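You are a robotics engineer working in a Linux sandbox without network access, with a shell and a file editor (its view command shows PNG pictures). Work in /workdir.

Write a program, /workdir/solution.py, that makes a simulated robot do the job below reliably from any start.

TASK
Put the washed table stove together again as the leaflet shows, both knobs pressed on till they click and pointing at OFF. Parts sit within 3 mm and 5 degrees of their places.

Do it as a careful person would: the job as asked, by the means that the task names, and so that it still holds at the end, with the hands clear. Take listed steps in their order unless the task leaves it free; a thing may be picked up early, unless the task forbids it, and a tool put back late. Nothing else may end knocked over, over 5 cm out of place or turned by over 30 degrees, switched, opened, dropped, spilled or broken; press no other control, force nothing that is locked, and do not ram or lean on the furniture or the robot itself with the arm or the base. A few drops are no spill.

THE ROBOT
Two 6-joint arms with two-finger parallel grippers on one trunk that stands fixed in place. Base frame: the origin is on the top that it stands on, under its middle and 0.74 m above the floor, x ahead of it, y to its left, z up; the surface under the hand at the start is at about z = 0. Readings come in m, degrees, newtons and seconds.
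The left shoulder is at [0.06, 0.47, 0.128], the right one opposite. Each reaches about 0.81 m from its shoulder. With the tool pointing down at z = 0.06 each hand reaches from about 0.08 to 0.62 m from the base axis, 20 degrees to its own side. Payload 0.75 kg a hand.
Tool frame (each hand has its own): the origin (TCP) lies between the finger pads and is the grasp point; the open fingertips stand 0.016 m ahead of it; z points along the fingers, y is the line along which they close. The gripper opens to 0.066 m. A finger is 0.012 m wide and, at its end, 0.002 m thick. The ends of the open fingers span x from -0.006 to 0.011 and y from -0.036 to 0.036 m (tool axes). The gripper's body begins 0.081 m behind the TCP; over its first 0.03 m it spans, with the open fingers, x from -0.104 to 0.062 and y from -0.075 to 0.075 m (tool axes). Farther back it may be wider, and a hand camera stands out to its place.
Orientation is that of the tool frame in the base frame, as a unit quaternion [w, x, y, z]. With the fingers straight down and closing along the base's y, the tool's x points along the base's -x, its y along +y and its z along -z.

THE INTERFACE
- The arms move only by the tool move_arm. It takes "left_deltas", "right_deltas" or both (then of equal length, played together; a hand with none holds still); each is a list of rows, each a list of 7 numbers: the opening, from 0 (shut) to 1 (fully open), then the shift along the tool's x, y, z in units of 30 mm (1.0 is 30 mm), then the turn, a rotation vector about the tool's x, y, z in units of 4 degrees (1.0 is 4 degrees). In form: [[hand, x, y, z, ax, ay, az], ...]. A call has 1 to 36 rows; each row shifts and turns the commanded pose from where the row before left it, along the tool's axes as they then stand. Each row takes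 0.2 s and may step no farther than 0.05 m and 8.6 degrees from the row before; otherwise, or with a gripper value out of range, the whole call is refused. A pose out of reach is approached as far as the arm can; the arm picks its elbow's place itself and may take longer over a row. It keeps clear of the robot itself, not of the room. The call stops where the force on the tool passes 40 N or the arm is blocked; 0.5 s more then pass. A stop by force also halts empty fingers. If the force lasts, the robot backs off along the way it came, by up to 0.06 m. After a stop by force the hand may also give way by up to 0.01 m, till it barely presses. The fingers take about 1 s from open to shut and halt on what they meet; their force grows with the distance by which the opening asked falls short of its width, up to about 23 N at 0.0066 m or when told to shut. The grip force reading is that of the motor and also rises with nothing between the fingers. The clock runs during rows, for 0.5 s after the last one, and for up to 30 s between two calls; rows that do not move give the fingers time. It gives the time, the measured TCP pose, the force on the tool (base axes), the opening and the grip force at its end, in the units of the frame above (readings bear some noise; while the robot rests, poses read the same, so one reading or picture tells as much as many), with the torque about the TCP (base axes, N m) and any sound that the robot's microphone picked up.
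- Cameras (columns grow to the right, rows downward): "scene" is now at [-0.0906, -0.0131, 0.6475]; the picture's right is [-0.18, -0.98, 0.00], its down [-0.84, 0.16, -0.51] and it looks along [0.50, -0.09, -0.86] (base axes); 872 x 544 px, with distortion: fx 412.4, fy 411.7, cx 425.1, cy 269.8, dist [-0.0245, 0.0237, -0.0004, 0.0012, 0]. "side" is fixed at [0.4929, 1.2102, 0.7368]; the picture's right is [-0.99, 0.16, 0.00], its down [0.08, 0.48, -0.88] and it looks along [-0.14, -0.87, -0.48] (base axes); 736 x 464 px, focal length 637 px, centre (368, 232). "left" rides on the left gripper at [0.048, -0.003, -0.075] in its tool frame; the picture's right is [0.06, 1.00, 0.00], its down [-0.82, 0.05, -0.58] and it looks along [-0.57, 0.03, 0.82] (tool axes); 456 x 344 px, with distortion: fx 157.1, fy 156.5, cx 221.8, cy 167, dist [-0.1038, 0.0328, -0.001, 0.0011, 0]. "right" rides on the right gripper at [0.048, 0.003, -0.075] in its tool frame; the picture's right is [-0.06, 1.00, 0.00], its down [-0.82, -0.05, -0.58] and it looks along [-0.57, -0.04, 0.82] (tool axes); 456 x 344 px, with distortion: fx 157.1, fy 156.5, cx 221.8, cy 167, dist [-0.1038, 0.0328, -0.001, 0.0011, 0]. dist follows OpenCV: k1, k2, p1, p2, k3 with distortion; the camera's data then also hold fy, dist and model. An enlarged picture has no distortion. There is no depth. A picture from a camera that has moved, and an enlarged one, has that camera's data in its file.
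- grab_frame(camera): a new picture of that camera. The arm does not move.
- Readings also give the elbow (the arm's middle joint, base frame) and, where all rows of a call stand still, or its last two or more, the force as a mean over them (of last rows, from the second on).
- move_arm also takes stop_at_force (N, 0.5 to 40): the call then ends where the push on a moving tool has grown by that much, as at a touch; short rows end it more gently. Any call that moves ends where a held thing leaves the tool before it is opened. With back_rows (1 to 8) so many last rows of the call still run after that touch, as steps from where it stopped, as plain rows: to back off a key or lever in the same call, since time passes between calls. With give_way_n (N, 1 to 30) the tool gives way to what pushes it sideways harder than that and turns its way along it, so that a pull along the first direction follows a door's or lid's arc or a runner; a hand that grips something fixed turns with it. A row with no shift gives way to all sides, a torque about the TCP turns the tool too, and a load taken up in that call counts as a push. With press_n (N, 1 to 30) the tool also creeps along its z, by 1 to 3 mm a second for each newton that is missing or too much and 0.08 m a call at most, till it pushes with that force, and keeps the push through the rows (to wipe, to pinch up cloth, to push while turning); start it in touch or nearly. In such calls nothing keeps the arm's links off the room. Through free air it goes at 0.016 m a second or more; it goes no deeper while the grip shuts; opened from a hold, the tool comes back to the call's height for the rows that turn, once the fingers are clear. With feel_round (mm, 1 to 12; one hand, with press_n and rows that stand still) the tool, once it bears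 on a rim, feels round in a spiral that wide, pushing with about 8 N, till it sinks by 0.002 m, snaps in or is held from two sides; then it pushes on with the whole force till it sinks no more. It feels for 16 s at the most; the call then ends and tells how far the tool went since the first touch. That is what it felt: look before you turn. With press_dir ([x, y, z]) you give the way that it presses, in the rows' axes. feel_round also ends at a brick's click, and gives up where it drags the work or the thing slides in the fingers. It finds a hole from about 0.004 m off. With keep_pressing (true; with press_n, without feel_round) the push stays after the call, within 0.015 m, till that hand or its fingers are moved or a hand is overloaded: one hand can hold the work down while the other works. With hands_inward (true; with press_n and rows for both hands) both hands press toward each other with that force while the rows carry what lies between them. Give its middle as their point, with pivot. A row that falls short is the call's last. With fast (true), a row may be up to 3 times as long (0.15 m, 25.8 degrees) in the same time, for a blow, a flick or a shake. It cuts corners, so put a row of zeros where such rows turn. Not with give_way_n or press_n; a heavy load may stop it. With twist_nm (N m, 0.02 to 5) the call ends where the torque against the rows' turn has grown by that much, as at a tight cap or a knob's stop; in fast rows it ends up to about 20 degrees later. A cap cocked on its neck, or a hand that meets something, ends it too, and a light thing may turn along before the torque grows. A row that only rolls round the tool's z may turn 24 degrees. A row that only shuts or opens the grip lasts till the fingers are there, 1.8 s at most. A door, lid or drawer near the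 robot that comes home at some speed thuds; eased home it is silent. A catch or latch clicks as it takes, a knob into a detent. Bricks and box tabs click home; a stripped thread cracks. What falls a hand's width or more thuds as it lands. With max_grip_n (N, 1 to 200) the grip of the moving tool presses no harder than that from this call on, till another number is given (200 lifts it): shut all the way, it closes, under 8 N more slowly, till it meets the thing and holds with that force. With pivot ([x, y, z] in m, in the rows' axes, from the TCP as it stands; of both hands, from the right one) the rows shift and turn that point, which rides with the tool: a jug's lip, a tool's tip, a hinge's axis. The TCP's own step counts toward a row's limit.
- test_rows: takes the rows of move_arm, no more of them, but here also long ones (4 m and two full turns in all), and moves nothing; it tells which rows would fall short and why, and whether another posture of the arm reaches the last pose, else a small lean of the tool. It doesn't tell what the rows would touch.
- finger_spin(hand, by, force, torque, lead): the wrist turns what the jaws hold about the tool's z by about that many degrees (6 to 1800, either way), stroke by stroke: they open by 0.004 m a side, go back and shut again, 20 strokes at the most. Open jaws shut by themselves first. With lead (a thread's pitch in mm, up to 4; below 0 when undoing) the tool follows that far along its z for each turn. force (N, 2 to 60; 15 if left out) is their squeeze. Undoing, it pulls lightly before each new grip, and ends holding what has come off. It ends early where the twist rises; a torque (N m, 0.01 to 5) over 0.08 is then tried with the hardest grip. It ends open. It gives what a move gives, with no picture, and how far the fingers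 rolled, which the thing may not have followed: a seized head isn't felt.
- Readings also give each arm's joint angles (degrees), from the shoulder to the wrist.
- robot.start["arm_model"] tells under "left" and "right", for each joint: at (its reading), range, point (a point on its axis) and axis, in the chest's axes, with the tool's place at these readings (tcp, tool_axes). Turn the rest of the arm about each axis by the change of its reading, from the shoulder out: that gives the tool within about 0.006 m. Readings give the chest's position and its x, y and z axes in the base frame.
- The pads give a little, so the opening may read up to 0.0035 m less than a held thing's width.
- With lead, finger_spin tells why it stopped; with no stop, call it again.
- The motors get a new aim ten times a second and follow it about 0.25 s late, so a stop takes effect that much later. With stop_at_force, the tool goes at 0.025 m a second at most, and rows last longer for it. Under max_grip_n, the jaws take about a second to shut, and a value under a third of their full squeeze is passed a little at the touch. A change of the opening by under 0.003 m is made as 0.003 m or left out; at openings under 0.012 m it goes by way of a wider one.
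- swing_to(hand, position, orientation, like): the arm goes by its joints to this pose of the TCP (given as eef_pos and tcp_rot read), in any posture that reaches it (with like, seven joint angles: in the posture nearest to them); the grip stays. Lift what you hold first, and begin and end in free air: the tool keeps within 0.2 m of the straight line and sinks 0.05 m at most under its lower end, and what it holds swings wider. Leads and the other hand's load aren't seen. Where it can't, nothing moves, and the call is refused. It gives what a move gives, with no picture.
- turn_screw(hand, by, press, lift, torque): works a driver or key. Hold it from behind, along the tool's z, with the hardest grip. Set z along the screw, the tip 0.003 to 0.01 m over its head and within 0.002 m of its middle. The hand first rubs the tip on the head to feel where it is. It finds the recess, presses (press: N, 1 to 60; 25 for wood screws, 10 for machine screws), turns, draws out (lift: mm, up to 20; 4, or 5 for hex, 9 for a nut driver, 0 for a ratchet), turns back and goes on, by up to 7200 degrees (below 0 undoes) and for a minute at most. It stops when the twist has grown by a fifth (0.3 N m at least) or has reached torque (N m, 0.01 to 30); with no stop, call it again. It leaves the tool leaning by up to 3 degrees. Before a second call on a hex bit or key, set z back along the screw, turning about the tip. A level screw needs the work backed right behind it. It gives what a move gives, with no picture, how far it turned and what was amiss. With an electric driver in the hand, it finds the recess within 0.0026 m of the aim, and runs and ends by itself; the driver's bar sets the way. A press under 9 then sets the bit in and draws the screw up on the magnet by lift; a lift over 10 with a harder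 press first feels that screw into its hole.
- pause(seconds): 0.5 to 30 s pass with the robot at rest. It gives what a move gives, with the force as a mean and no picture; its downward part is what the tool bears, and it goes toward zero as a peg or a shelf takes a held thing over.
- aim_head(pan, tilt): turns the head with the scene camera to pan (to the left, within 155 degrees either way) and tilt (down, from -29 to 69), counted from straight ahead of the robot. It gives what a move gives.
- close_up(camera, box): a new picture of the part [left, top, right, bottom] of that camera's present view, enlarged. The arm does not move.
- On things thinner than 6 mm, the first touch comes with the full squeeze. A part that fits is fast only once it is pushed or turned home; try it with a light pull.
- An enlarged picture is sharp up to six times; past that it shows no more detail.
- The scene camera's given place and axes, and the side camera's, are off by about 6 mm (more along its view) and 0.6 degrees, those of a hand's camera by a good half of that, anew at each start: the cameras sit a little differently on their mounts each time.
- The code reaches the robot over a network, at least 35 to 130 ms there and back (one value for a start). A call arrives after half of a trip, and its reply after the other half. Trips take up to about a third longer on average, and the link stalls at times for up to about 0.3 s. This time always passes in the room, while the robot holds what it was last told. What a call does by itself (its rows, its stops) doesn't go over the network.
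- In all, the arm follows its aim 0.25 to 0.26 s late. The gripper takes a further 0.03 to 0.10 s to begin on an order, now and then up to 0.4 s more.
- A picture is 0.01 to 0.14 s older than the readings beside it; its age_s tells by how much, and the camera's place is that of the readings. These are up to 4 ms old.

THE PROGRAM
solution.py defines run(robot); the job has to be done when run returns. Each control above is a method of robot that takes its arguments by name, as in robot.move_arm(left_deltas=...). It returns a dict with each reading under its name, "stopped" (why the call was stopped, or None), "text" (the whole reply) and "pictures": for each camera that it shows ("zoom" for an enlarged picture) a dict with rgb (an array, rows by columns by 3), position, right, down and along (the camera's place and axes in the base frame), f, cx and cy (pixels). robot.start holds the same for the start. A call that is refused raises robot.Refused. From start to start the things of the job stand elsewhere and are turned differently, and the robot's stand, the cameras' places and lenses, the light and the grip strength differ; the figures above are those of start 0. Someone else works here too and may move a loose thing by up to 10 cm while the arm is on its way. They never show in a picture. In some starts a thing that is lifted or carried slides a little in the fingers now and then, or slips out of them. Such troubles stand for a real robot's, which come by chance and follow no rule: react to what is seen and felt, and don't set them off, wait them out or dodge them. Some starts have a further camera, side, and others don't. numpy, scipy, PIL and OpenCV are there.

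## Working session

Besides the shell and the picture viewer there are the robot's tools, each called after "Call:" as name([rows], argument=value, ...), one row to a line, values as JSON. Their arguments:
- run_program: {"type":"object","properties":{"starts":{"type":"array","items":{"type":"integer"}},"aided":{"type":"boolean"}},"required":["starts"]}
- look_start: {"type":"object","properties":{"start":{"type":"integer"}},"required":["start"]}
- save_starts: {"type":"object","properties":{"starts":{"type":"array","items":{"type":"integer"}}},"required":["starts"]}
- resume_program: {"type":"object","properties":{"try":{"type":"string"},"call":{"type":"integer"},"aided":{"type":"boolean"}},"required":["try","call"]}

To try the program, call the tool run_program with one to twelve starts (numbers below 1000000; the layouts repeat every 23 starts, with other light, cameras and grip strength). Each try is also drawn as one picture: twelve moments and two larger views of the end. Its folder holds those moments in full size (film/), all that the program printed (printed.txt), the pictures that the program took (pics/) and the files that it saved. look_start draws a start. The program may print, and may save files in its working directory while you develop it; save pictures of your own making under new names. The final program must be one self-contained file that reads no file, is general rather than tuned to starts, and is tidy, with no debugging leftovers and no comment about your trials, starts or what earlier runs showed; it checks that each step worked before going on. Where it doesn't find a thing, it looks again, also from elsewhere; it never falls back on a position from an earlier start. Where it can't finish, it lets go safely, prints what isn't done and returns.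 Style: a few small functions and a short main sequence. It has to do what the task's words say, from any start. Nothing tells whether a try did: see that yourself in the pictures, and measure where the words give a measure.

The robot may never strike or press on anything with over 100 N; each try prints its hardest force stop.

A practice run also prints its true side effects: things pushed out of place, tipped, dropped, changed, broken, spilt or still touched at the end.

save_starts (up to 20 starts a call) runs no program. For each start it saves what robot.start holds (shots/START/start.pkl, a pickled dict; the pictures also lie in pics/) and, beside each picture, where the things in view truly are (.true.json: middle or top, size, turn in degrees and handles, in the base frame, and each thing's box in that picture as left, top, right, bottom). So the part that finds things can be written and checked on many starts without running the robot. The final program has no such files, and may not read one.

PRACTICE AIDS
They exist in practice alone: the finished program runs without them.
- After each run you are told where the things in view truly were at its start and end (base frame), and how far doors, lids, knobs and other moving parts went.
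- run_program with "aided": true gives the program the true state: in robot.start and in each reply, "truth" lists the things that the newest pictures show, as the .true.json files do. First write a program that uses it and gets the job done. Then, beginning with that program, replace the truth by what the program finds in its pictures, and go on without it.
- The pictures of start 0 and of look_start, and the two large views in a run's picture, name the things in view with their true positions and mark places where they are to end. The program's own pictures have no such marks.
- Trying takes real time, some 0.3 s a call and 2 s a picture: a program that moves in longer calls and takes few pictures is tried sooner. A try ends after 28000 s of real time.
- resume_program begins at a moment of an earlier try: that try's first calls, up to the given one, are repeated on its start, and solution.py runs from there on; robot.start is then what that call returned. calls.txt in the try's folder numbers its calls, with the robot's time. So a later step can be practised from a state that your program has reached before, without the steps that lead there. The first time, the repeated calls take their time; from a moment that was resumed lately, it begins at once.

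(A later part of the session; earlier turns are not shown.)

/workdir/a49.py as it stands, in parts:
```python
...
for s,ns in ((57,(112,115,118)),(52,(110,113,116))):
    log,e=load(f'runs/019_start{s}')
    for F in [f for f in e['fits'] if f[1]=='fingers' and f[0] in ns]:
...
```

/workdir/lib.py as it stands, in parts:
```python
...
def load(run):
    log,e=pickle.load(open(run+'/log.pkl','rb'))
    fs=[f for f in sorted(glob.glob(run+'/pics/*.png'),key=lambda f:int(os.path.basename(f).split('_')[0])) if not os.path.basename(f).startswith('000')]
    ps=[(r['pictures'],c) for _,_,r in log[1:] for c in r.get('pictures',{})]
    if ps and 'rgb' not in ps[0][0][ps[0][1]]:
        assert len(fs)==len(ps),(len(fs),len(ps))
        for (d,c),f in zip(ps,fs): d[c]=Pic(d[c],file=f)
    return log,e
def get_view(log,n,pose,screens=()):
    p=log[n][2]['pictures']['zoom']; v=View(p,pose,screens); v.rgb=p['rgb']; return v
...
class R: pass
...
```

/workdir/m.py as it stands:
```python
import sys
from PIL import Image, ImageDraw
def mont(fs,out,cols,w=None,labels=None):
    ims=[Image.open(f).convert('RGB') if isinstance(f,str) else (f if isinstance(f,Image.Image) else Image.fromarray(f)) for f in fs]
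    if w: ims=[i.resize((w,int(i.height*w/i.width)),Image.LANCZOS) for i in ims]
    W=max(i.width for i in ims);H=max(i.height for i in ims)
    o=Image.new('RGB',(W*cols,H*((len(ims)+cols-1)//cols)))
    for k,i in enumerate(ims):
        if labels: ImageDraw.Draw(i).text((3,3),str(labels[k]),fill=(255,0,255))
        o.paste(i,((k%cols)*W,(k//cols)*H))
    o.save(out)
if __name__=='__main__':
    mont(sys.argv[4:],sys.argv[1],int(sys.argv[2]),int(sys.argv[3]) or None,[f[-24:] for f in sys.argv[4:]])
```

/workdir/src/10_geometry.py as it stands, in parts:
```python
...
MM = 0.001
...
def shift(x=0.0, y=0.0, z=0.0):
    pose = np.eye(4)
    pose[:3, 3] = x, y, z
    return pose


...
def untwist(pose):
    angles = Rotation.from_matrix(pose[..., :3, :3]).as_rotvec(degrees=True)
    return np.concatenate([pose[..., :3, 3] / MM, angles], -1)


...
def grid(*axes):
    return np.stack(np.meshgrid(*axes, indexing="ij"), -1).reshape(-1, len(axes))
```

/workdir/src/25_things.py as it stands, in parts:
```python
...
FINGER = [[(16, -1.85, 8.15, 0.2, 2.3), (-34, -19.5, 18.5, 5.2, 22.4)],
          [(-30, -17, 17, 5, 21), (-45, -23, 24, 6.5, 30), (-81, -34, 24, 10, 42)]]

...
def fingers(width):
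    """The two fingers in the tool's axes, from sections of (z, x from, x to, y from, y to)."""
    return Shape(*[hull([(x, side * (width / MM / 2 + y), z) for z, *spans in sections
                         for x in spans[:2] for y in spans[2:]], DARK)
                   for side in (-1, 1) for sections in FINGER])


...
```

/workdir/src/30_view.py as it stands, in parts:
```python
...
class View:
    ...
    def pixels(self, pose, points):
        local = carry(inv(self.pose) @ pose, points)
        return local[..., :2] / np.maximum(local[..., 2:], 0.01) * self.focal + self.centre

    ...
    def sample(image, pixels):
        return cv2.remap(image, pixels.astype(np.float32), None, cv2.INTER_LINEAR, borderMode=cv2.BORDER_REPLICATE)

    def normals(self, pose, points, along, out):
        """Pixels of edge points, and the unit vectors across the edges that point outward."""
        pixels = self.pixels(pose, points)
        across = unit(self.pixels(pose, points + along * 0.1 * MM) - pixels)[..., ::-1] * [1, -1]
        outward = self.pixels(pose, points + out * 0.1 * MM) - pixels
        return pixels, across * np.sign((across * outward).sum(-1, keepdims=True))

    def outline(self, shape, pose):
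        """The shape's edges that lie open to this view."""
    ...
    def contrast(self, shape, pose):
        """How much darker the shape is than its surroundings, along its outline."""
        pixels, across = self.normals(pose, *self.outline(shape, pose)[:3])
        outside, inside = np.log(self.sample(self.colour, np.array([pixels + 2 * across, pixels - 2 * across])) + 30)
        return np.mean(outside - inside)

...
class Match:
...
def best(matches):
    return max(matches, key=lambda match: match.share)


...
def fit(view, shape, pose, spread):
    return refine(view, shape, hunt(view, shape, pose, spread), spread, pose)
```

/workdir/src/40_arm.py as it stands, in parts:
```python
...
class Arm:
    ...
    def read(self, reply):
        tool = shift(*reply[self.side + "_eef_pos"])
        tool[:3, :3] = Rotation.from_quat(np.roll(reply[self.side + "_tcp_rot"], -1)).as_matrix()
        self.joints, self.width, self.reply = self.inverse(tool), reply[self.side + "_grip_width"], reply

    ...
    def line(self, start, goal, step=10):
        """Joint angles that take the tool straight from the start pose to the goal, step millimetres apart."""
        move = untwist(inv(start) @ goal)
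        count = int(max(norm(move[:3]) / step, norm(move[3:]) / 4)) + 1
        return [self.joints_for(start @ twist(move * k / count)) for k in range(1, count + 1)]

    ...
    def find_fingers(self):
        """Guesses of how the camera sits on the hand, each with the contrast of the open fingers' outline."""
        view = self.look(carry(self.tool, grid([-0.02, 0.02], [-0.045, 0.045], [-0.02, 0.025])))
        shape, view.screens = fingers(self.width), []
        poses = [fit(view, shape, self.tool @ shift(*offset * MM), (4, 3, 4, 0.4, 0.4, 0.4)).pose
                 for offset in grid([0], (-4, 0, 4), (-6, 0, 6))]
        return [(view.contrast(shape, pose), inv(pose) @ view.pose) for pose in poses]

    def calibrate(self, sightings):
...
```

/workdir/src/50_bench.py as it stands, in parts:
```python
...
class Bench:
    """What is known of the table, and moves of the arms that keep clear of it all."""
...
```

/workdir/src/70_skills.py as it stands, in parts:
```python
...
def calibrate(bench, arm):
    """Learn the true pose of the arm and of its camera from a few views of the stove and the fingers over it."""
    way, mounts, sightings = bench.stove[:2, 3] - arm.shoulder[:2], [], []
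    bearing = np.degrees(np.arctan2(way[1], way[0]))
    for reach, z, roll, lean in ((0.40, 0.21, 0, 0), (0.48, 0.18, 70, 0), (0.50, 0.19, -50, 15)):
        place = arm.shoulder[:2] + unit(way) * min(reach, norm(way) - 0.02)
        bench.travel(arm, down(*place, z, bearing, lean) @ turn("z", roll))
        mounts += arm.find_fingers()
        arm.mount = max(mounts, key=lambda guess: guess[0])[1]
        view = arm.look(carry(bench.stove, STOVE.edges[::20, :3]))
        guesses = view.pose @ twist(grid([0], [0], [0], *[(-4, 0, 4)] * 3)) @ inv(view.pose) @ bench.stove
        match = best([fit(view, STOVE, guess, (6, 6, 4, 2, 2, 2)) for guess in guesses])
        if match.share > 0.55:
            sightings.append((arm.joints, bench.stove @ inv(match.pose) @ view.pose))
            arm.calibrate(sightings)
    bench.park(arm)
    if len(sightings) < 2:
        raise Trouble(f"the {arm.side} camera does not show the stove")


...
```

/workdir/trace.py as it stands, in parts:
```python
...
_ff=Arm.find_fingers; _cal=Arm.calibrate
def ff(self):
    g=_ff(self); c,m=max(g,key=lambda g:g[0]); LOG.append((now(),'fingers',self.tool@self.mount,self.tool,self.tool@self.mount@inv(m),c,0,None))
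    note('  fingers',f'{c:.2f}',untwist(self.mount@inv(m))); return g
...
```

View /workdir/v/a.png

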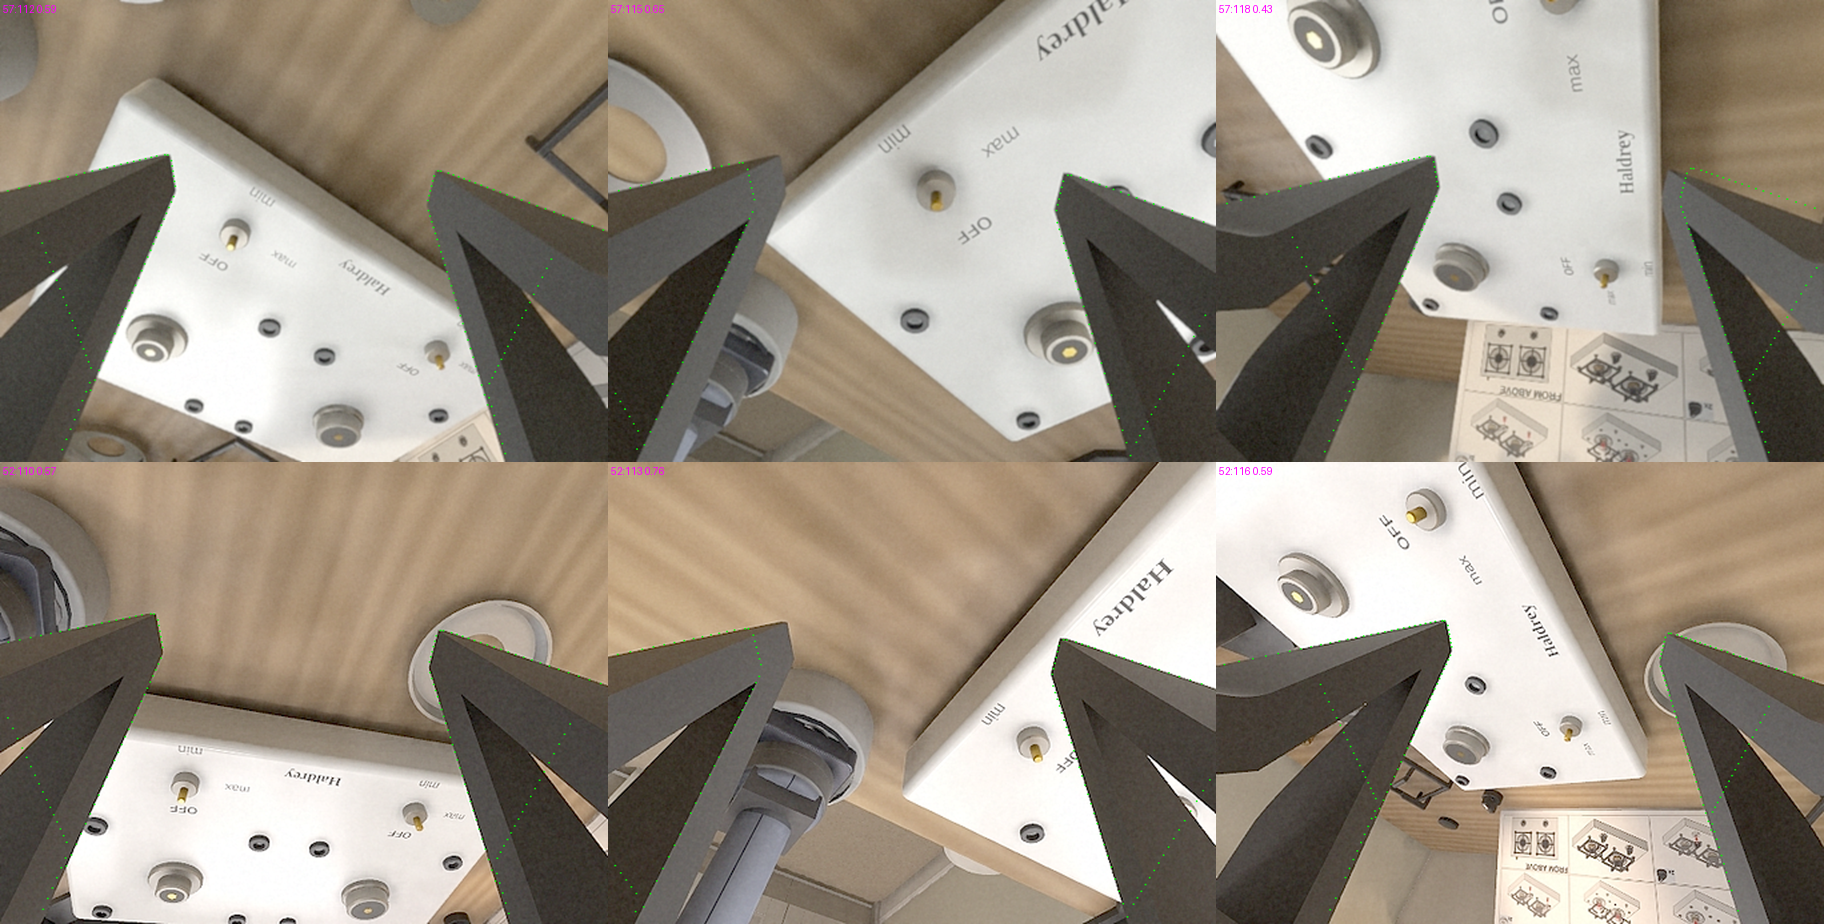

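```bash
cd /workdir && cat > a50.py <<'E'
exec(open('/workdir/lib.py').read())
def con(view,shape,pose):
    px,ac=view.normals(pose,*view.outline(shape,pose)[:3])
    a,b=np.log(view.sample(view.colour,np.array([px+2*ac,px-2*ac]))+30).mean(2)
    return a-b
sh=fingers(0.066); out=[]
for run in sorted(glob.glob('runs/01[4689]*')):
    if not os.path.exists(run+'/log.pkl'): continue
    log,e=load(run); r=R(); r.start=log[0][2]; b=Bench(r)
    for arm in b.arms:
        Fs=[f for f in e['fits'] if f[1]=='fingers' and log[f[0]][1]['camera']==arm.side]
        views=[get_view(log,F[0],arm.mount) for F in Fs]; rows=[]
        for i,v in enumerate(views):
            for off in grid([0],(-4,0,4),(-6,0,6)):
                m=fit(v,sh,shift(*off*MM),(4,3,4,.4,.4,.4)); cs=[con(w,sh,m.pose) for w in views]
                rows.append(dict(i=i,t=untwist(m.pose),share=m.share,cs=cs))
        out.append((run,arm.side,rows))
pickle.dump(out,open('fing.pkl','wb'))
E
time python3 a50.py; cat > a51.py <<'E'
import pickle,numpy as np
np.set_printoptions(precision=1,suppress=True,linewidth=170,floatmode='fixed',sign=' ')
out=pickle.load(open('fing.pkl','rb'))
rules=dict(con=lambda r:r['cs'][r['i']].mean(),clip=lambda r:np.clip(r['cs'][r['i']],-.2,.2).mean()*5,share=lambda r:r['share'],
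 allclip=lambda r:np.mean([np.clip(c,-.2,.2).mean()*5 for c in r['cs']]),allcon=lambda r:np.mean([c.mean() for c in r['cs']]))
for run,side,rows in out:
    if not rows: continue
    ref=max(rows,key=lambda r:rules['allclip'](r)+r['share'])
    s=f"{run[5:]} {side[0]} {len(rows)//9} {ref['t'][:3]}"
    for k,f in rules.items():
        good=[f(r) for r in rows if np.linalg.norm(r['t'][:3]-ref['t'][:3])<2]; bad=[f(r) for r in rows if np.linalg.norm(r['t'][:3]-ref['t'][:3])>=2]
        s+=f" {k} {max(good):.2f}/{max(bad,default=0):.2f}"+('!' if max(bad,default=0)>max(good) else ' ')
    print(s)
E
python3 a51.py | awk 'NR%1==0' | cut -c1-150
```

```text
016_start33 l 1 [ 2.1  1.1 -1.8] con 0.30/0.00  clip 0.54/0.00  share 0.55/0.00  allclip 0.54/0.00  allcon 0.30/0.00 
016_start33 r 1 [ 1.3  0.6 -1.1] con 0.40/0.00  clip 0.75/0.00  share 0.69/0.00  allclip 0.75/0.00  allcon 0.40/0.00 
016_start34 l 1 [ 0.9  4.5 -2.2] con 0.33/0.26  clip 0.54/0.47  share 0.57/0.46  allclip 0.54/0.47  allcon 0.33/0.26 
016_start34 r 1 [ 4.8  1.4 -0.7] con 0.36/0.00  clip 0.76/0.00  share 0.70/0.00  allclip 0.76/0.00  allcon 0.36/0.00 
016_start35 l 1 [-2.9  1.0  2.4] con 0.49/0.00  clip 0.74/0.00  share 0.67/0.00  allclip 0.74/0.00  allcon 0.49/0.00 
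016_start35 r 1 [-5.5 -1.6  6.1] con 0.58/0.00  clip 0.78/0.00  share 0.68/0.00  allclip 0.78/0.00  allcon 0.58/0.00 
016_start36 l 1 [-2.3 -3.5 -4.2] con 0.54/0.00  clip 0.68/0.00  share 0.70/0.00  allclip 0.68/0.00  allcon 0.54/0.00 
016_start36 r 1 [-1.0  0.2  2.2] con 0.41/0.00  clip 0.73/0.00  share 0.66/0.00  allclip 0.73/0.00  allcon 0.41/0.00 
016_start37 l 1 [-1.4 -0.0 -3.5] con 0.44/0.00  clip 0.69/0.00  share 0.67/0.00  allclip 0.69/0.00  allcon 0.44/0.00 
016_start37 r 1 [ 0.2  1.1  4.2] con 0.47/0.00  clip 0.70/0.00  share 0.67/0.00  allclip 0.70/0.00  allcon 0.47/0.00 
016_start38 l 1 [ 2.3 -1.0  0.7] con 0.42/0.00  clip 0.64/0.00  share 0.60/0.00  allclip 0.64/0.00  allcon 0.42/0.00 
016_start38 r 1 [-4.1 -1.9  3.1] con 0.48/0.00  clip 0.74/0.00  share 0.70/0.00  allclip 0.74/0.00  allcon 0.48/0.00 
016_start39 l 1 [ 2.4  4.6 -0.7] con 0.45/0.00  clip 0.71/0.00  share 0.66/0.00  allclip 0.71/0.00  allcon 0.45/0.00 
016_start39 r 1 [-2.2  3.4  2.0] con 0.54/0.00  clip 0.77/0.00  share 0.69/0.00  allclip 0.77/0.00  allcon 0.54/0.00 
016_start40 l 1 [ 4.0  0.8  0.1] con 0.39/0.00  clip 0.66/0.00  share 0.63/0.00  allclip 0.66/0.00  allcon 0.39/0.00 
016_start40 r 1 [-5.0  2.6  5.1] con 0.35/0.00  clip 0.75/0.00  share 0.68/0.00  allclip 0.75/0.00  allcon 0.35/0.00 
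016_start41 l 1 [-1.2 -1.9  0.2] con 0.39/0.00  clip 0.66/0.00  share 0.61/0.00  allclip 0.66/0.00  allcon 0.39/0.00 
016_start41 r 1 [ 0.4  0.6 -3.3] con 0.49/0.00  clip 0.73/0.00  share 0.70/0.00  allclip 0.73/0.00  allcon 0.49/0.00 
016_start42 l 1 [ 1.8 -0.4  0.4] con 0.57/0.00  clip 0.71/0.00  share 0.64/0.00  allclip 0.71/0.00  allcon 0.57/0.00 
016_start42 r 1 [-0.4 -0.1  2.6] con 0.46/0.00  clip 0.76/0.00  share 0.70/0.00  allclip 0.76/0.00  allcon 0.46/0.00 
016_start46 l 1 [ 0.3 -2.2  4.6] con 0.32/0.00  clip 0.65/0.00  share 0.60/0.00  allclip 0.65/0.00  allcon 0.32/0.00 
016_start46 r 1 [-0.8 -0.5  3.4] con 0.48/0.00  clip 0.75/0.00  share 0.68/0.00  allclip 0.75/0.00  allcon 0.48/0.00 
016_start47 l 1 [-1.3  3.9  2.8] con 0.43/0.00  clip 0.68/0.00  share 0.65/0.00  allclip 0.68/0.00  allcon 0.43/0.00 
016_start47 r 1 [ 3.5 -0.0 -0.9] con 0.40/0.00  clip 0.69/0.00  share 0.63/0.00  allclip 0.69/0.00  allcon 0.40/0.00 
018_start34 l 1 [ 1.0  4.6 -2.4] con 0.33/0.00  clip 0.54/0.00  share 0.56/0.00  allclip 0.54/0.00  allcon 0.33/0.00 
018_start34 r 1 [ 4.9  1.4 -0.7] con 0.36/0.00  clip 0.76/0.00  share 0.71/0.00  allclip 0.76/0.00  allcon 0.36/0.00 
018_start35 l 1 [-2.9  1.0  2.5] con 0.49/0.00  clip 0.73/0.00  share 0.66/0.00  allclip 0.73/0.00  allcon 0.49/0.00 
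018_start35 r 1 [-5.5 -1.6  6.2] con 0.58/0.00  clip 0.78/0.00  share 0.68/0.00  allclip 0.78/0.00  allcon 0.58/0.00 
018_start36 l 1 [-2.3 -3.5 -4.2] con 0.54/0.00  clip 0.69/0.00  share 0.71/0.00  allclip 0.69/0.00  allcon 0.54/0.00 
018_start36 r 1 [-1.0  0.2  2.2] con 0.42/0.00  clip 0.72/0.00  share 0.69/0.00  allclip 0.72/0.00  allcon 0.42/0.00 
018_start37 l 1 [-1.4 -0.1 -3.4] con 0.44/0.00  clip 0.70/0.00  share 0.67/0.00  allclip 0.70/0.00  allcon 0.44/0.00 
018_start37 r 1 [ 0.2  1.1  4.2] con 0.47/0.00  clip 0.70/0.00  share 0.67/0.00  allclip 0.70/0.00  allcon 0.47/0.00 
018_start38 l 1 [ 2.3 -1.0  0.7] con 0.42/0.00  clip 0.64/0.00  share 0.61/0.00  allclip 0.64/0.00  allcon 0.42/0.00 
018_start38 r 1 [-4.1 -1.9  3.1] con 0.48/0.00  clip 0.74/0.00  share 0.70/0.00  allclip 0.74/0.00  allcon 0.48/0.00 
018_start39 l 1 [ 2.4  4.6 -0.7] con 0.45/0.00  clip 0.71/0.00  share 0.68/0.00  allclip 0.71/0.00  allcon 0.45/0.00 
018_start46 l 1 [ 0.3 -2.2  4.7] con 0.32/0.00  clip 0.64/0.00  share 0.59/0.00  allclip 0.64/0.00  allcon 0.32/0.00 
018_start46 r 1 [-0.8 -0.5  3.4] con 0.48/0.00  clip 0.75/0.00  share 0.68/0.00  allclip 0.75/0.00  allcon 0.48/0.00 
018_start47 l 1 [-1.3  3.9  2.8] con 0.42/0.00  clip 0.68/0.00  share 0.65/0.00  allclip 0.68/0.00  allcon 0.42/0.00 
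018_start47 r 1 [ 3.4 -0.0 -0.9] con 0.40/0.00  clip 0.68/0.00  share 0.65/0.00  allclip 0.68/0.00  allcon 0.40/0.00 
018_start48 l 1 [ 1.1  4.3  3.6] con 0.29/0.00  clip 0.62/0.00  share 0.59/0.00  allclip 0.62/0.00  allcon 0.29/0.00 
018_start48 r 1 [ 1.0 -1.0 -5.5] con 0.30/0.00  clip 0.62/0.00  share 0.65/0.00  allclip 0.62/0.00  allcon 0.30/0.00 
018_start49 l 1 [ 1.4  0.1 -2.2] con 0.42/0.00  clip 0.67/0.00  share 0.64/0.00  allclip 0.67/0.00  allcon 0.42/0.00 
018_start49 r 1 [-5.0  0.6  8.7] con 0.40/0.00  clip 0.74/0.00  share 0.67/0.00  allclip 0.74/0.00  allcon 0.40/0.00 
018_start50 l 1 [-1.4  1.0  2.0] con 0.46/0.00  clip 0.69/0.00  share 0.65/0.00  allclip 0.69/0.00  allcon 0.46/0.00 
018_start50 r 1 [-1.3 -1.3  1.2] con 0.45/0.00  clip 0.76/0.00  share 0.72/0.00  allclip 0.76/0.00  allcon 0.45/0.00 
018_start51 l 1 [-0.6 -0.8 -2.6] con 0.34/0.00  clip 0.63/0.00  share 0.64/0.00  allclip 0.63/0.00  allcon 0.34/0.00 
018_start51 r 1 [ 3.9  0.4 -6.8] con 0.39/0.00  clip 0.73/0.00  share 0.71/0.00  allclip 0.73/0.00  allcon 0.39/0.00 
019_start39 l 3 [ 2.4  4.5 -0.9] con 0.60/0.00  clip 0.75/0.00  share 0.69/0.00  allclip 0.74/0.00  allcon 0.56/0.00 
019_start39 r 3 [-2.2  3.3  2.0] con 0.70/0.00  clip 0.75/0.00  share 0.70/0.00  allclip 0.74/0.00  allcon 0.66/0.00 
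019_start48 l 3 [ 1.2  4.3  3.2] con 0.62/0.46  clip 0.76/0.74  share 0.69/0.65  allclip 0.66/0.68! allcon 0.51/0.41 
019_start48 r 3 [-2.0 -4.5  3.6] con 0.58/0.32  clip 0.74/0.46  share 0.70/0.44  allclip 0.72/0.47  allcon 0.55/0.32 
019_start52 l 3 [  5.2  -6.6 -12.2] con 0.75/0.60  clip 0.74/0.77! share 0.71/0.69  allclip 0.69/0.67  allcon 0.52/0.59!
019_start52 r 3 [-0.4  1.4  3.5] con 0.60/0.00  clip 0.74/0.00  share 0.69/0.00  allclip 0.72/0.00  allcon 0.56/0.00 
019_start53 l 3 [-2.9  1.1  2.3] con 0.75/0.60  clip 0.76/0.72  share 0.71/0.69  allclip 0.72/0.71  allcon 0.64/0.54 
019_start53 r 3 [ 0.2 -2.0  2.9] con 0.68/0.00  clip 0.76/0.00  share 0.68/0.00  allclip 0.74/0.00  allcon 0.62/0.00 
019_start54 l 3 [ 3.5  1.0  0.1] con 0.68/0.00  clip 0.76/0.00  share 0.68/0.00  allclip 0.74/0.00  allcon 0.61/0.00 
019_start54 r 3 [-1.0  2.5  0.4] con 0.70/0.00  clip 0.75/0.00  share 0.70/0.00  allclip 0.72/0.00  allcon 0.62/0.00 
019_start55 l 3 [-0.7 -1.7  6.8] con 0.68/0.00  clip 0.78/0.00  share 0.67/0.00  allclip 0.69/0.00  allcon 0.58/0.00 
019_start55 r 3 [ 6.7 -0.9 -0.8] con 0.65/0.00  clip 0.73/0.00  share 0.66/0.00  allclip 0.70/0.00  allcon 0.59/0.00 
019_start56 l 3 [ 2.6 -0.7  1.8] con 0.64/0.00  clip 0.72/0.00  share 0.68/0.00  allclip 0.69/0.00  allcon 0.59/0.00 
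019_start56 r 3 [-3.7 -0.2 -2.3] con 0.64/0.00  clip 0.75/0.00  share 0.70/0.00  allclip 0.72/0.00  allcon 0.60/0.00 
019_start57 l 3 [-1.3 -1.9  4.9] con 0.59/0.65! clip 0.72/0.74! share 0.67/0.65  allclip 0.62/0.60  allcon 0.49/0.42 
019_start57 r 3 [-3.5  2.2  4.4] con 0.58/0.00  clip 0.75/0.00  share 0.69/0.00  allclip 0.70/0.00  allcon 0.54/0.00 
real	0m46.526s
user	0m51.711s
sys	0m0.845s
```

```bash
cd /workdir && cat > a52.py <<'E'
exec(open('/workdir/lib.py').read())
# rectify the +x face of each finger into (y,z) millimetres
ims=[];names=[]
for s,n in ((57,112),(52,110),(55,120)):
    log,e=load(f'runs/019_start{s}')
    F=[f for f in e['fits'] if f[1]=='fingers' and f[0]==n][0]
    v=get_view(log,F[0],F[2])
    for side in (-1,1):
        Z,Y=np.meshgrid(np.arange(20,-40,-0.1),np.arange(-5,25,0.1),indexing='ij')
        X=8.15+(16-Z)/50*(18.5-8.15)
        P=np.stack([X,side*(33+Y),Z],-1)*MM
        im=v.sample(v.rgb.astype(np.float32),v.pixels(F[4],P.reshape(-1,3)).reshape(*Z.shape,2))
        im=np.uint8(255*np.clip(im/120,0,1)**0.7).copy()
        for z in range(20,-40,-10): cv2.line(im,(0,(20-z)*10),(20,(20-z)*10),(255,0,0)); cv2.putText(im,str(z),(22,(20-z)*10+4),0,.4,(255,0,0))
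        for y in range(0,25,5): cv2.line(im,((y+5)*10,0),((y+5)*10,600),(0,255,0))
        ims.append(im)
cv2.imwrite('v/a.png',np.hstack(ims)[...,::-1])
E
python3 a52.py
```

```text
(no output)
```

View /workdir/v/a.png

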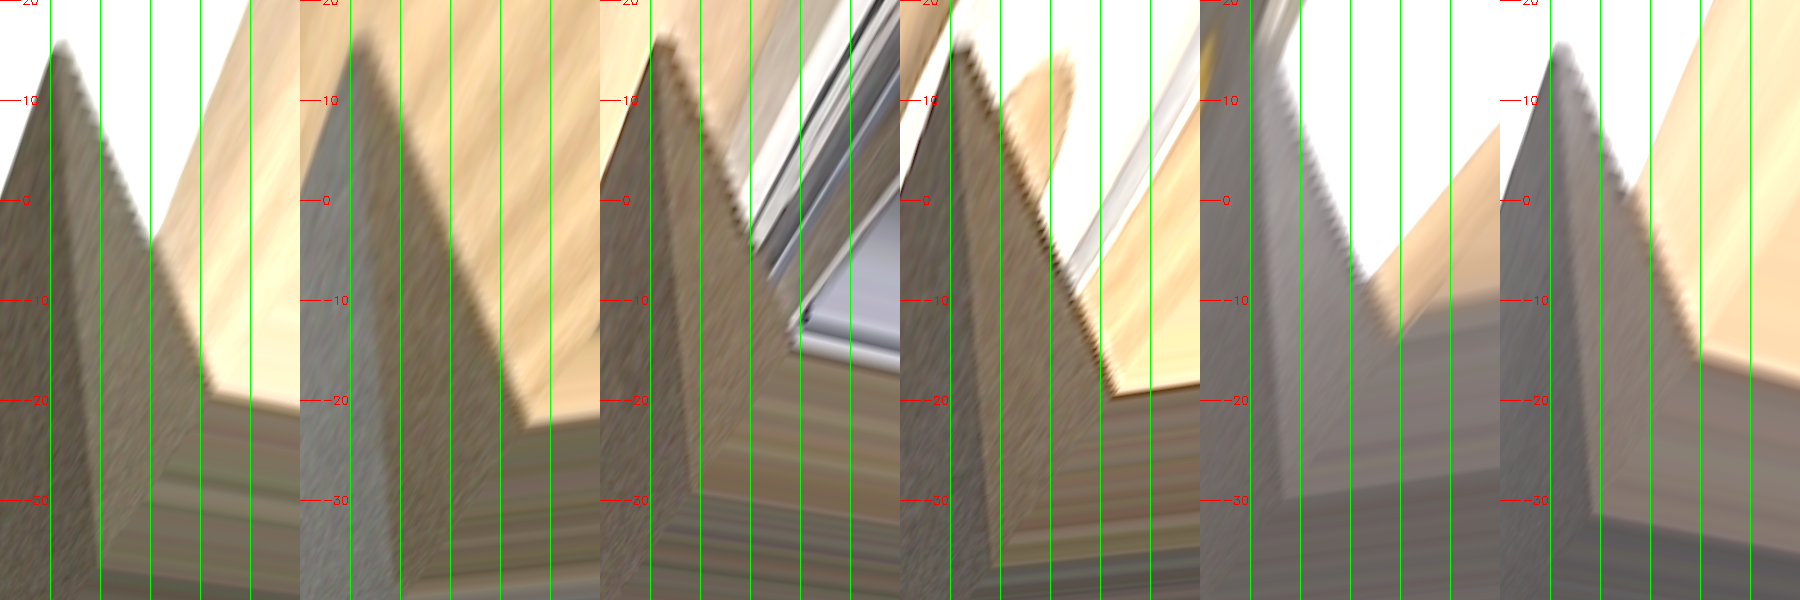

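```bash
cd /workdir && sed -i 's/Z,Y=np.meshgrid(np.arange(20,-40,-0.1),np.arange(-5,25,0.1),indexing=.ij.)/Z,X=np.meshgrid(np.arange(20,-50,-0.1),np.arange(-20,20,0.1),indexing="ij")/; s/X=8.15+.*/Y=0.2+(16-Z)\/10/; s/for y in range(0,25,5): .*/for y in range(-20,20,10): cv2.line(im,((y+20)*10,0),((y+20)*10,700),(0,255*(y!=0),255*(y==0)))/; s/((57,112),(52,110),(55,120))/((57,112),(52,110))/; s/range(20,-40,-10)/range(20,-50,-10)/' a52.py && python3 a52.py
```

```text
(no output)
```

View /workdir/v/a.png

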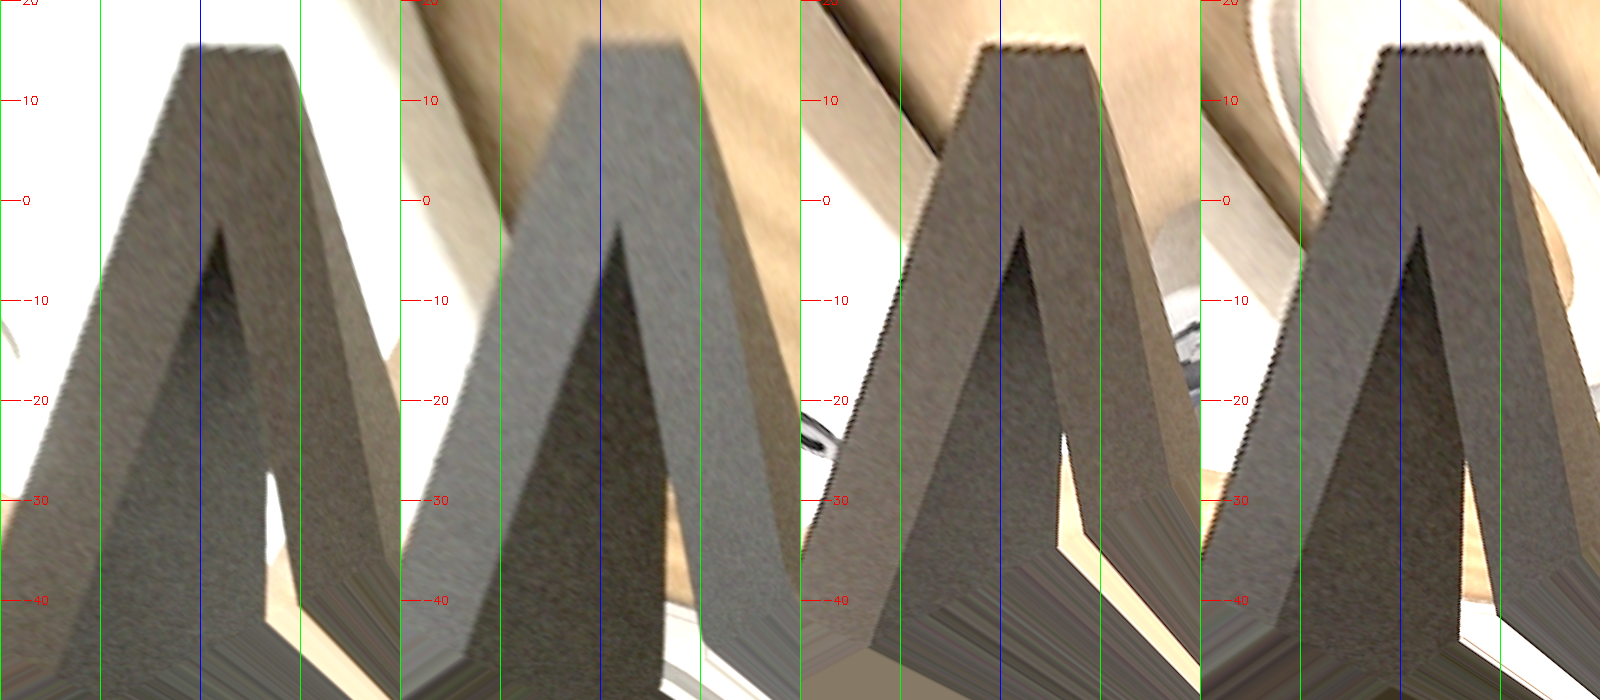

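```bash
cd /workdir && python3 - <<'E'
p='src/20_shapes.py'; s=open(p).read()
s=s.replace("""          [(-30, -17, 17, 5, 21), (-45, -23, 24, 6.5, 30), (-81, -34, 24, 10, 42)]]""","""          [(-2.2, 1.95, 2.05, 2, 2.1), (-45, -13.2, 10.8, 6.3, 6.4)],
          [(-30, -17, 17, 5, 21), (-45, -23, 24, 6.5, 30), (-81, -34, 24, 10, 42)]]""")
s=s.replace('''from sections of (z, x from, x to, y from, y to)."""''','''from sections (z, x from, x to, y from, y to) of tip, hollow and root."""''')
open(p,'w').write(s)
E
python3 a50.py; python3 a51.py | cut -c1-150 | awk '$0 !~ /share [0-9.]+\/0.00/ || NR%6==0'
```

```text
016_start34 l 1 [ 0.9  4.5 -2.2] con 0.33/0.26  clip 0.54/0.47  share 0.57/0.46  allclip 0.54/0.47  allcon 0.33/0.26 
016_start35 r 1 [-5.5 -1.6  6.1] con 0.58/0.00  clip 0.78/0.00  share 0.68/0.00  allclip 0.78/0.00  allcon 0.58/0.00 
016_start38 r 1 [-4.1 -1.9  3.1] con 0.48/0.00  clip 0.74/0.00  share 0.70/0.00  allclip 0.74/0.00  allcon 0.48/0.00 
016_start41 r 1 [ 0.4  0.6 -3.3] con 0.49/0.00  clip 0.73/0.00  share 0.70/0.00  allclip 0.73/0.00  allcon 0.49/0.00 
016_start47 r 1 [ 3.5 -0.0 -0.9] con 0.40/0.00  clip 0.69/0.00  share 0.63/0.00  allclip 0.69/0.00  allcon 0.40/0.00 
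018_start36 r 1 [-1.0  0.2  2.2] con 0.42/0.00  clip 0.72/0.00  share 0.69/0.00  allclip 0.72/0.00  allcon 0.42/0.00 
018_start46 l 1 [ 0.3 -2.2  4.7] con 0.32/0.00  clip 0.64/0.00  share 0.59/0.00  allclip 0.64/0.00  allcon 0.32/0.00 
018_start49 l 1 [ 1.4  0.1 -2.2] con 0.42/0.00  clip 0.67/0.00  share 0.64/0.00  allclip 0.67/0.00  allcon 0.42/0.00 
019_start39 l 3 [ 2.4  4.5 -0.9] con 0.60/0.00  clip 0.75/0.00  share 0.69/0.00  allclip 0.74/0.00  allcon 0.56/0.00 
019_start48 l 3 [ 1.2  4.3  3.2] con 0.62/0.46  clip 0.76/0.74  share 0.69/0.65  allclip 0.66/0.68! allcon 0.51/0.41 
019_start48 r 3 [-2.0 -4.5  3.6] con 0.58/0.32  clip 0.74/0.46  share 0.70/0.44  allclip 0.72/0.47  allcon 0.55/0.32 
019_start52 l 3 [  5.2  -6.6 -12.2] con 0.75/0.60  clip 0.74/0.77! share 0.71/0.69  allclip 0.69/0.67  allcon 0.52/0.59!
019_start53 l 3 [-2.9  1.1  2.3] con 0.75/0.60  clip 0.76/0.72  share 0.71/0.69  allclip 0.72/0.71  allcon 0.64/0.54 
019_start56 l 3 [ 2.6 -0.7  1.8] con 0.64/0.00  clip 0.72/0.00  share 0.68/0.00  allclip 0.69/0.00  allcon 0.59/0.00 
019_start57 l 3 [-1.3 -1.9  4.9] con 0.59/0.65! clip 0.72/0.74! share 0.67/0.65  allclip 0.62/0.60  allcon 0.49/0.42 
```

```bash
cd /workdir && grep -l "^FINGER" src/* && python3 - <<'E'
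p='src/25_things.py'; s=open(p).read()
a="""          [(-30, -17, 17, 5, 21), (-45, -23, 24, 6.5, 30), (-81, -34, 24, 10, 42)]]"""
assert a in s
s=s.replace(a,"""          [(-2.2, 1.95, 2.05, 2, 2.1), (-45, -13.2, 10.8, 6.3, 6.4)],\n"""+a)
s=s.replace('''from sections of (z, x from, x to, y from, y to)."""''','''from sections (z, x from, x to, y from, y to) of tip, hollow and root."""''')
open(p,'w').write(s)
E
python3 a50.py; python3 a51.py | cut -c1-150 | awk '$0 !~ /share [0-9.]+\/0.00/ || NR%6==0'
```

```text
src/25_things.py
016_start34 l 1 [ 1.0  4.5 -2.4] con 0.19/0.16  clip 0.35/0.35! share 0.51/0.36  allclip 0.35/0.35! allcon 0.19/0.16 
016_start35 r 1 [-5.5 -1.5  6.1] con 0.38/0.00  clip 0.65/0.00  share 0.67/0.00  allclip 0.65/0.00  allcon 0.38/0.00 
016_start36 l 1 [-2.3 -3.5 -4.3] con 0.37/0.23  clip 0.58/0.39  share 0.66/0.35  allclip 0.58/0.39  allcon 0.37/0.23 
016_start37 l 1 [-1.4 -0.1 -3.6] con 0.29/0.24  clip 0.49/0.44  share 0.60/0.40  allclip 0.49/0.44  allcon 0.29/0.24 
016_start38 l 1 [ 2.3 -1.0  0.6] con 0.23/0.22  clip 0.43/0.41  share 0.55/0.38  allclip 0.43/0.41  allcon 0.23/0.22 
016_start38 r 1 [-4.0 -1.9  2.9] con 0.30/0.00  clip 0.55/0.00  share 0.61/0.00  allclip 0.55/0.00  allcon 0.30/0.00 
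016_start40 l 1 [ 4.0  0.8  0.1] con 0.23/0.21  clip 0.46/0.41  share 0.56/0.40  allclip 0.46/0.41  allcon 0.23/0.21 
016_start41 l 1 [-1.2 -2.0  0.2] con 0.24/0.18  clip 0.43/0.40  share 0.54/0.31  allclip 0.43/0.40  allcon 0.24/0.18 
016_start41 r 1 [ 0.5  0.7 -3.4] con 0.38/0.29  clip 0.63/0.48  share 0.67/0.37  allclip 0.63/0.48  allcon 0.38/0.29 
016_start47 r 1 [ 3.5  0.0 -1.1] con 0.26/0.00  clip 0.56/0.00  share 0.61/0.00  allclip 0.56/0.00  allcon 0.26/0.00 
018_start34 l 1 [ 1.0  4.5 -2.5] con 0.19/0.16  clip 0.35/0.35! share 0.51/0.37  allclip 0.35/0.35! allcon 0.19/0.16 
018_start36 r 1 [-1.0  0.2  2.0] con 0.27/0.00  clip 0.58/0.00  share 0.65/0.00  allclip 0.58/0.00  allcon 0.27/0.00 
018_start37 l 1 [-1.4 -0.1 -3.6] con 0.29/0.24  clip 0.49/0.43  share 0.60/0.42  allclip 0.49/0.43  allcon 0.29/0.24 
018_start38 l 1 [ 2.3 -1.0  0.6] con 0.23/0.22  clip 0.43/0.41  share 0.55/0.39  allclip 0.43/0.41  allcon 0.23/0.22 
018_start46 l 1 [ 0.3 -2.2  4.6] con 0.19/0.14  clip 0.42/0.34  share 0.52/0.31  allclip 0.42/0.34  allcon 0.19/0.14 
018_start48 r 1 [-2.0 -4.5  3.6] con 0.17/0.19! clip 0.42/0.39  share 0.56/0.44  allclip 0.42/0.39  allcon 0.17/0.19!
018_start49 l 1 [ 1.4  0.0 -2.4] con 0.25/0.18  clip 0.44/0.35  share 0.58/0.32  allclip 0.44/0.35  allcon 0.25/0.18 
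018_start51 l 1 [-0.6 -0.8 -2.7] con 0.23/0.17  clip 0.45/0.40  share 0.59/0.36  allclip 0.45/0.40  allcon 0.23/0.17 
019_start39 l 3 [ 2.4  4.5 -0.9] con 0.45/0.00  clip 0.70/0.00  share 0.71/0.00  allclip 0.66/0.00  allcon 0.40/0.00 
019_start48 r 3 [-2.0 -4.4  3.4] con 0.40/0.28  clip 0.68/0.49  share 0.70/0.43  allclip 0.54/0.49  allcon 0.37/0.27 
019_start53 l 3 [-2.9  1.0  2.3] con 0.49/0.00  clip 0.70/0.00  share 0.74/0.00  allclip 0.66/0.00  allcon 0.45/0.00 
019_start56 l 3 [ 2.6 -0.7  1.8] con 0.44/0.00  clip 0.68/0.00  share 0.71/0.00  allclip 0.63/0.00  allcon 0.43/0.00 
019_start57 r 3 [-3.5  2.3  4.2] con 0.46/0.21  clip 0.74/0.41  share 0.73/0.33  allclip 0.54/0.37  allcon 0.36/0.23 
```

```bash
cd /workdir && python3 - <<'E'
import re
def sub(p,a,b):
    s=open(p).read(); assert a in s,(p,a); open(p,'w').write(s.replace(a,b))
s=open('src/30_view.py').read()
s=re.sub(r'    def contrast\(self.*?\n\n','',s,flags=re.S); open('src/30_view.py','w').write(s)
sub('src/40_arm.py','''"""Guesses of how the camera sits on the hand, each with the contrast of the open fingers' outline."""''','''"""How the camera sits on the hand, going by its picture of the open fingers."""''')
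sub('src/40_arm.py','''        poses = [fit(view, shape, self.tool @ shift(*offset * MM), (4, 3, 4, 0.4, 0.4, 0.4)).pose
                 for offset in grid([0], (-4, 0, 4), (-6, 0, 6))]
        return [(view.contrast(shape, pose), inv(pose) @ view.pose) for pose in poses]
''','''        match = best([fit(view, shape, self.tool @ shift(*offset * MM), (4, 3, 4, 0.4, 0.4, 0.4))
                      for offset in grid([0], (-4, 0, 4), (-6, 0, 6))])
        return Match(inv(match.pose) @ view.pose, match.share, match.count)
''')
sub('src/70_skills.py','''        mounts += arm.find_fingers()
        arm.mount = max(mounts, key=lambda guess: guess[0])[1]
''','''        mounts.append(arm.find_fingers())
        arm.mount = best(mounts).pose
''')
sub('trace.py','g=_ff(self); c,m=max(g,key=lambda g:g[0]);','g=_ff(self); c,m=g.share,g.pose;')
s=open('t9.py').read().replace('costs*0','np.zeros_like(costs)'); open('t9.py','w').write(s)
E
grep -n contrast src/*; cat build.sh rep.sh; ./build.sh rec.py trace.py; python3 -c "import solution"
```

```text
#!/bin/bash
# build.sh [test main]  -> solution.py
cd /workdir; cat src/[0-9]*.py "$@" > solution.py; python3 -m py_compile solution.py
#!/bin/bash
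# rep.sh NNN : short report of a run
for d in /workdir/runs/$1_start*; do echo "## $(basename $d)"; grep -v '^$' $d/printed.txt | python3 -W ignore -c "
import sys,re
for l in sys.stdin:
    l=l.rstrip()
    m=re.search(r' (hold|rest) .*?\[([^\]]*)\]',l[6:])
    big=False
    if m:
        v=[abs(float(x)) for x in m.group(2).split()]
        big=max(v[:3])>(2 if m.group(1)=='rest' else 2.5) or max(v[3:])>3
    if big or re.search('Looking|Stopped|FAILED|blocked|Error|END|Traceback|seat None|SURVEY missing \[.[a-z]|together',l) or ('!!' in l and 'snap' not in l): print(l[:190])
"; done
```

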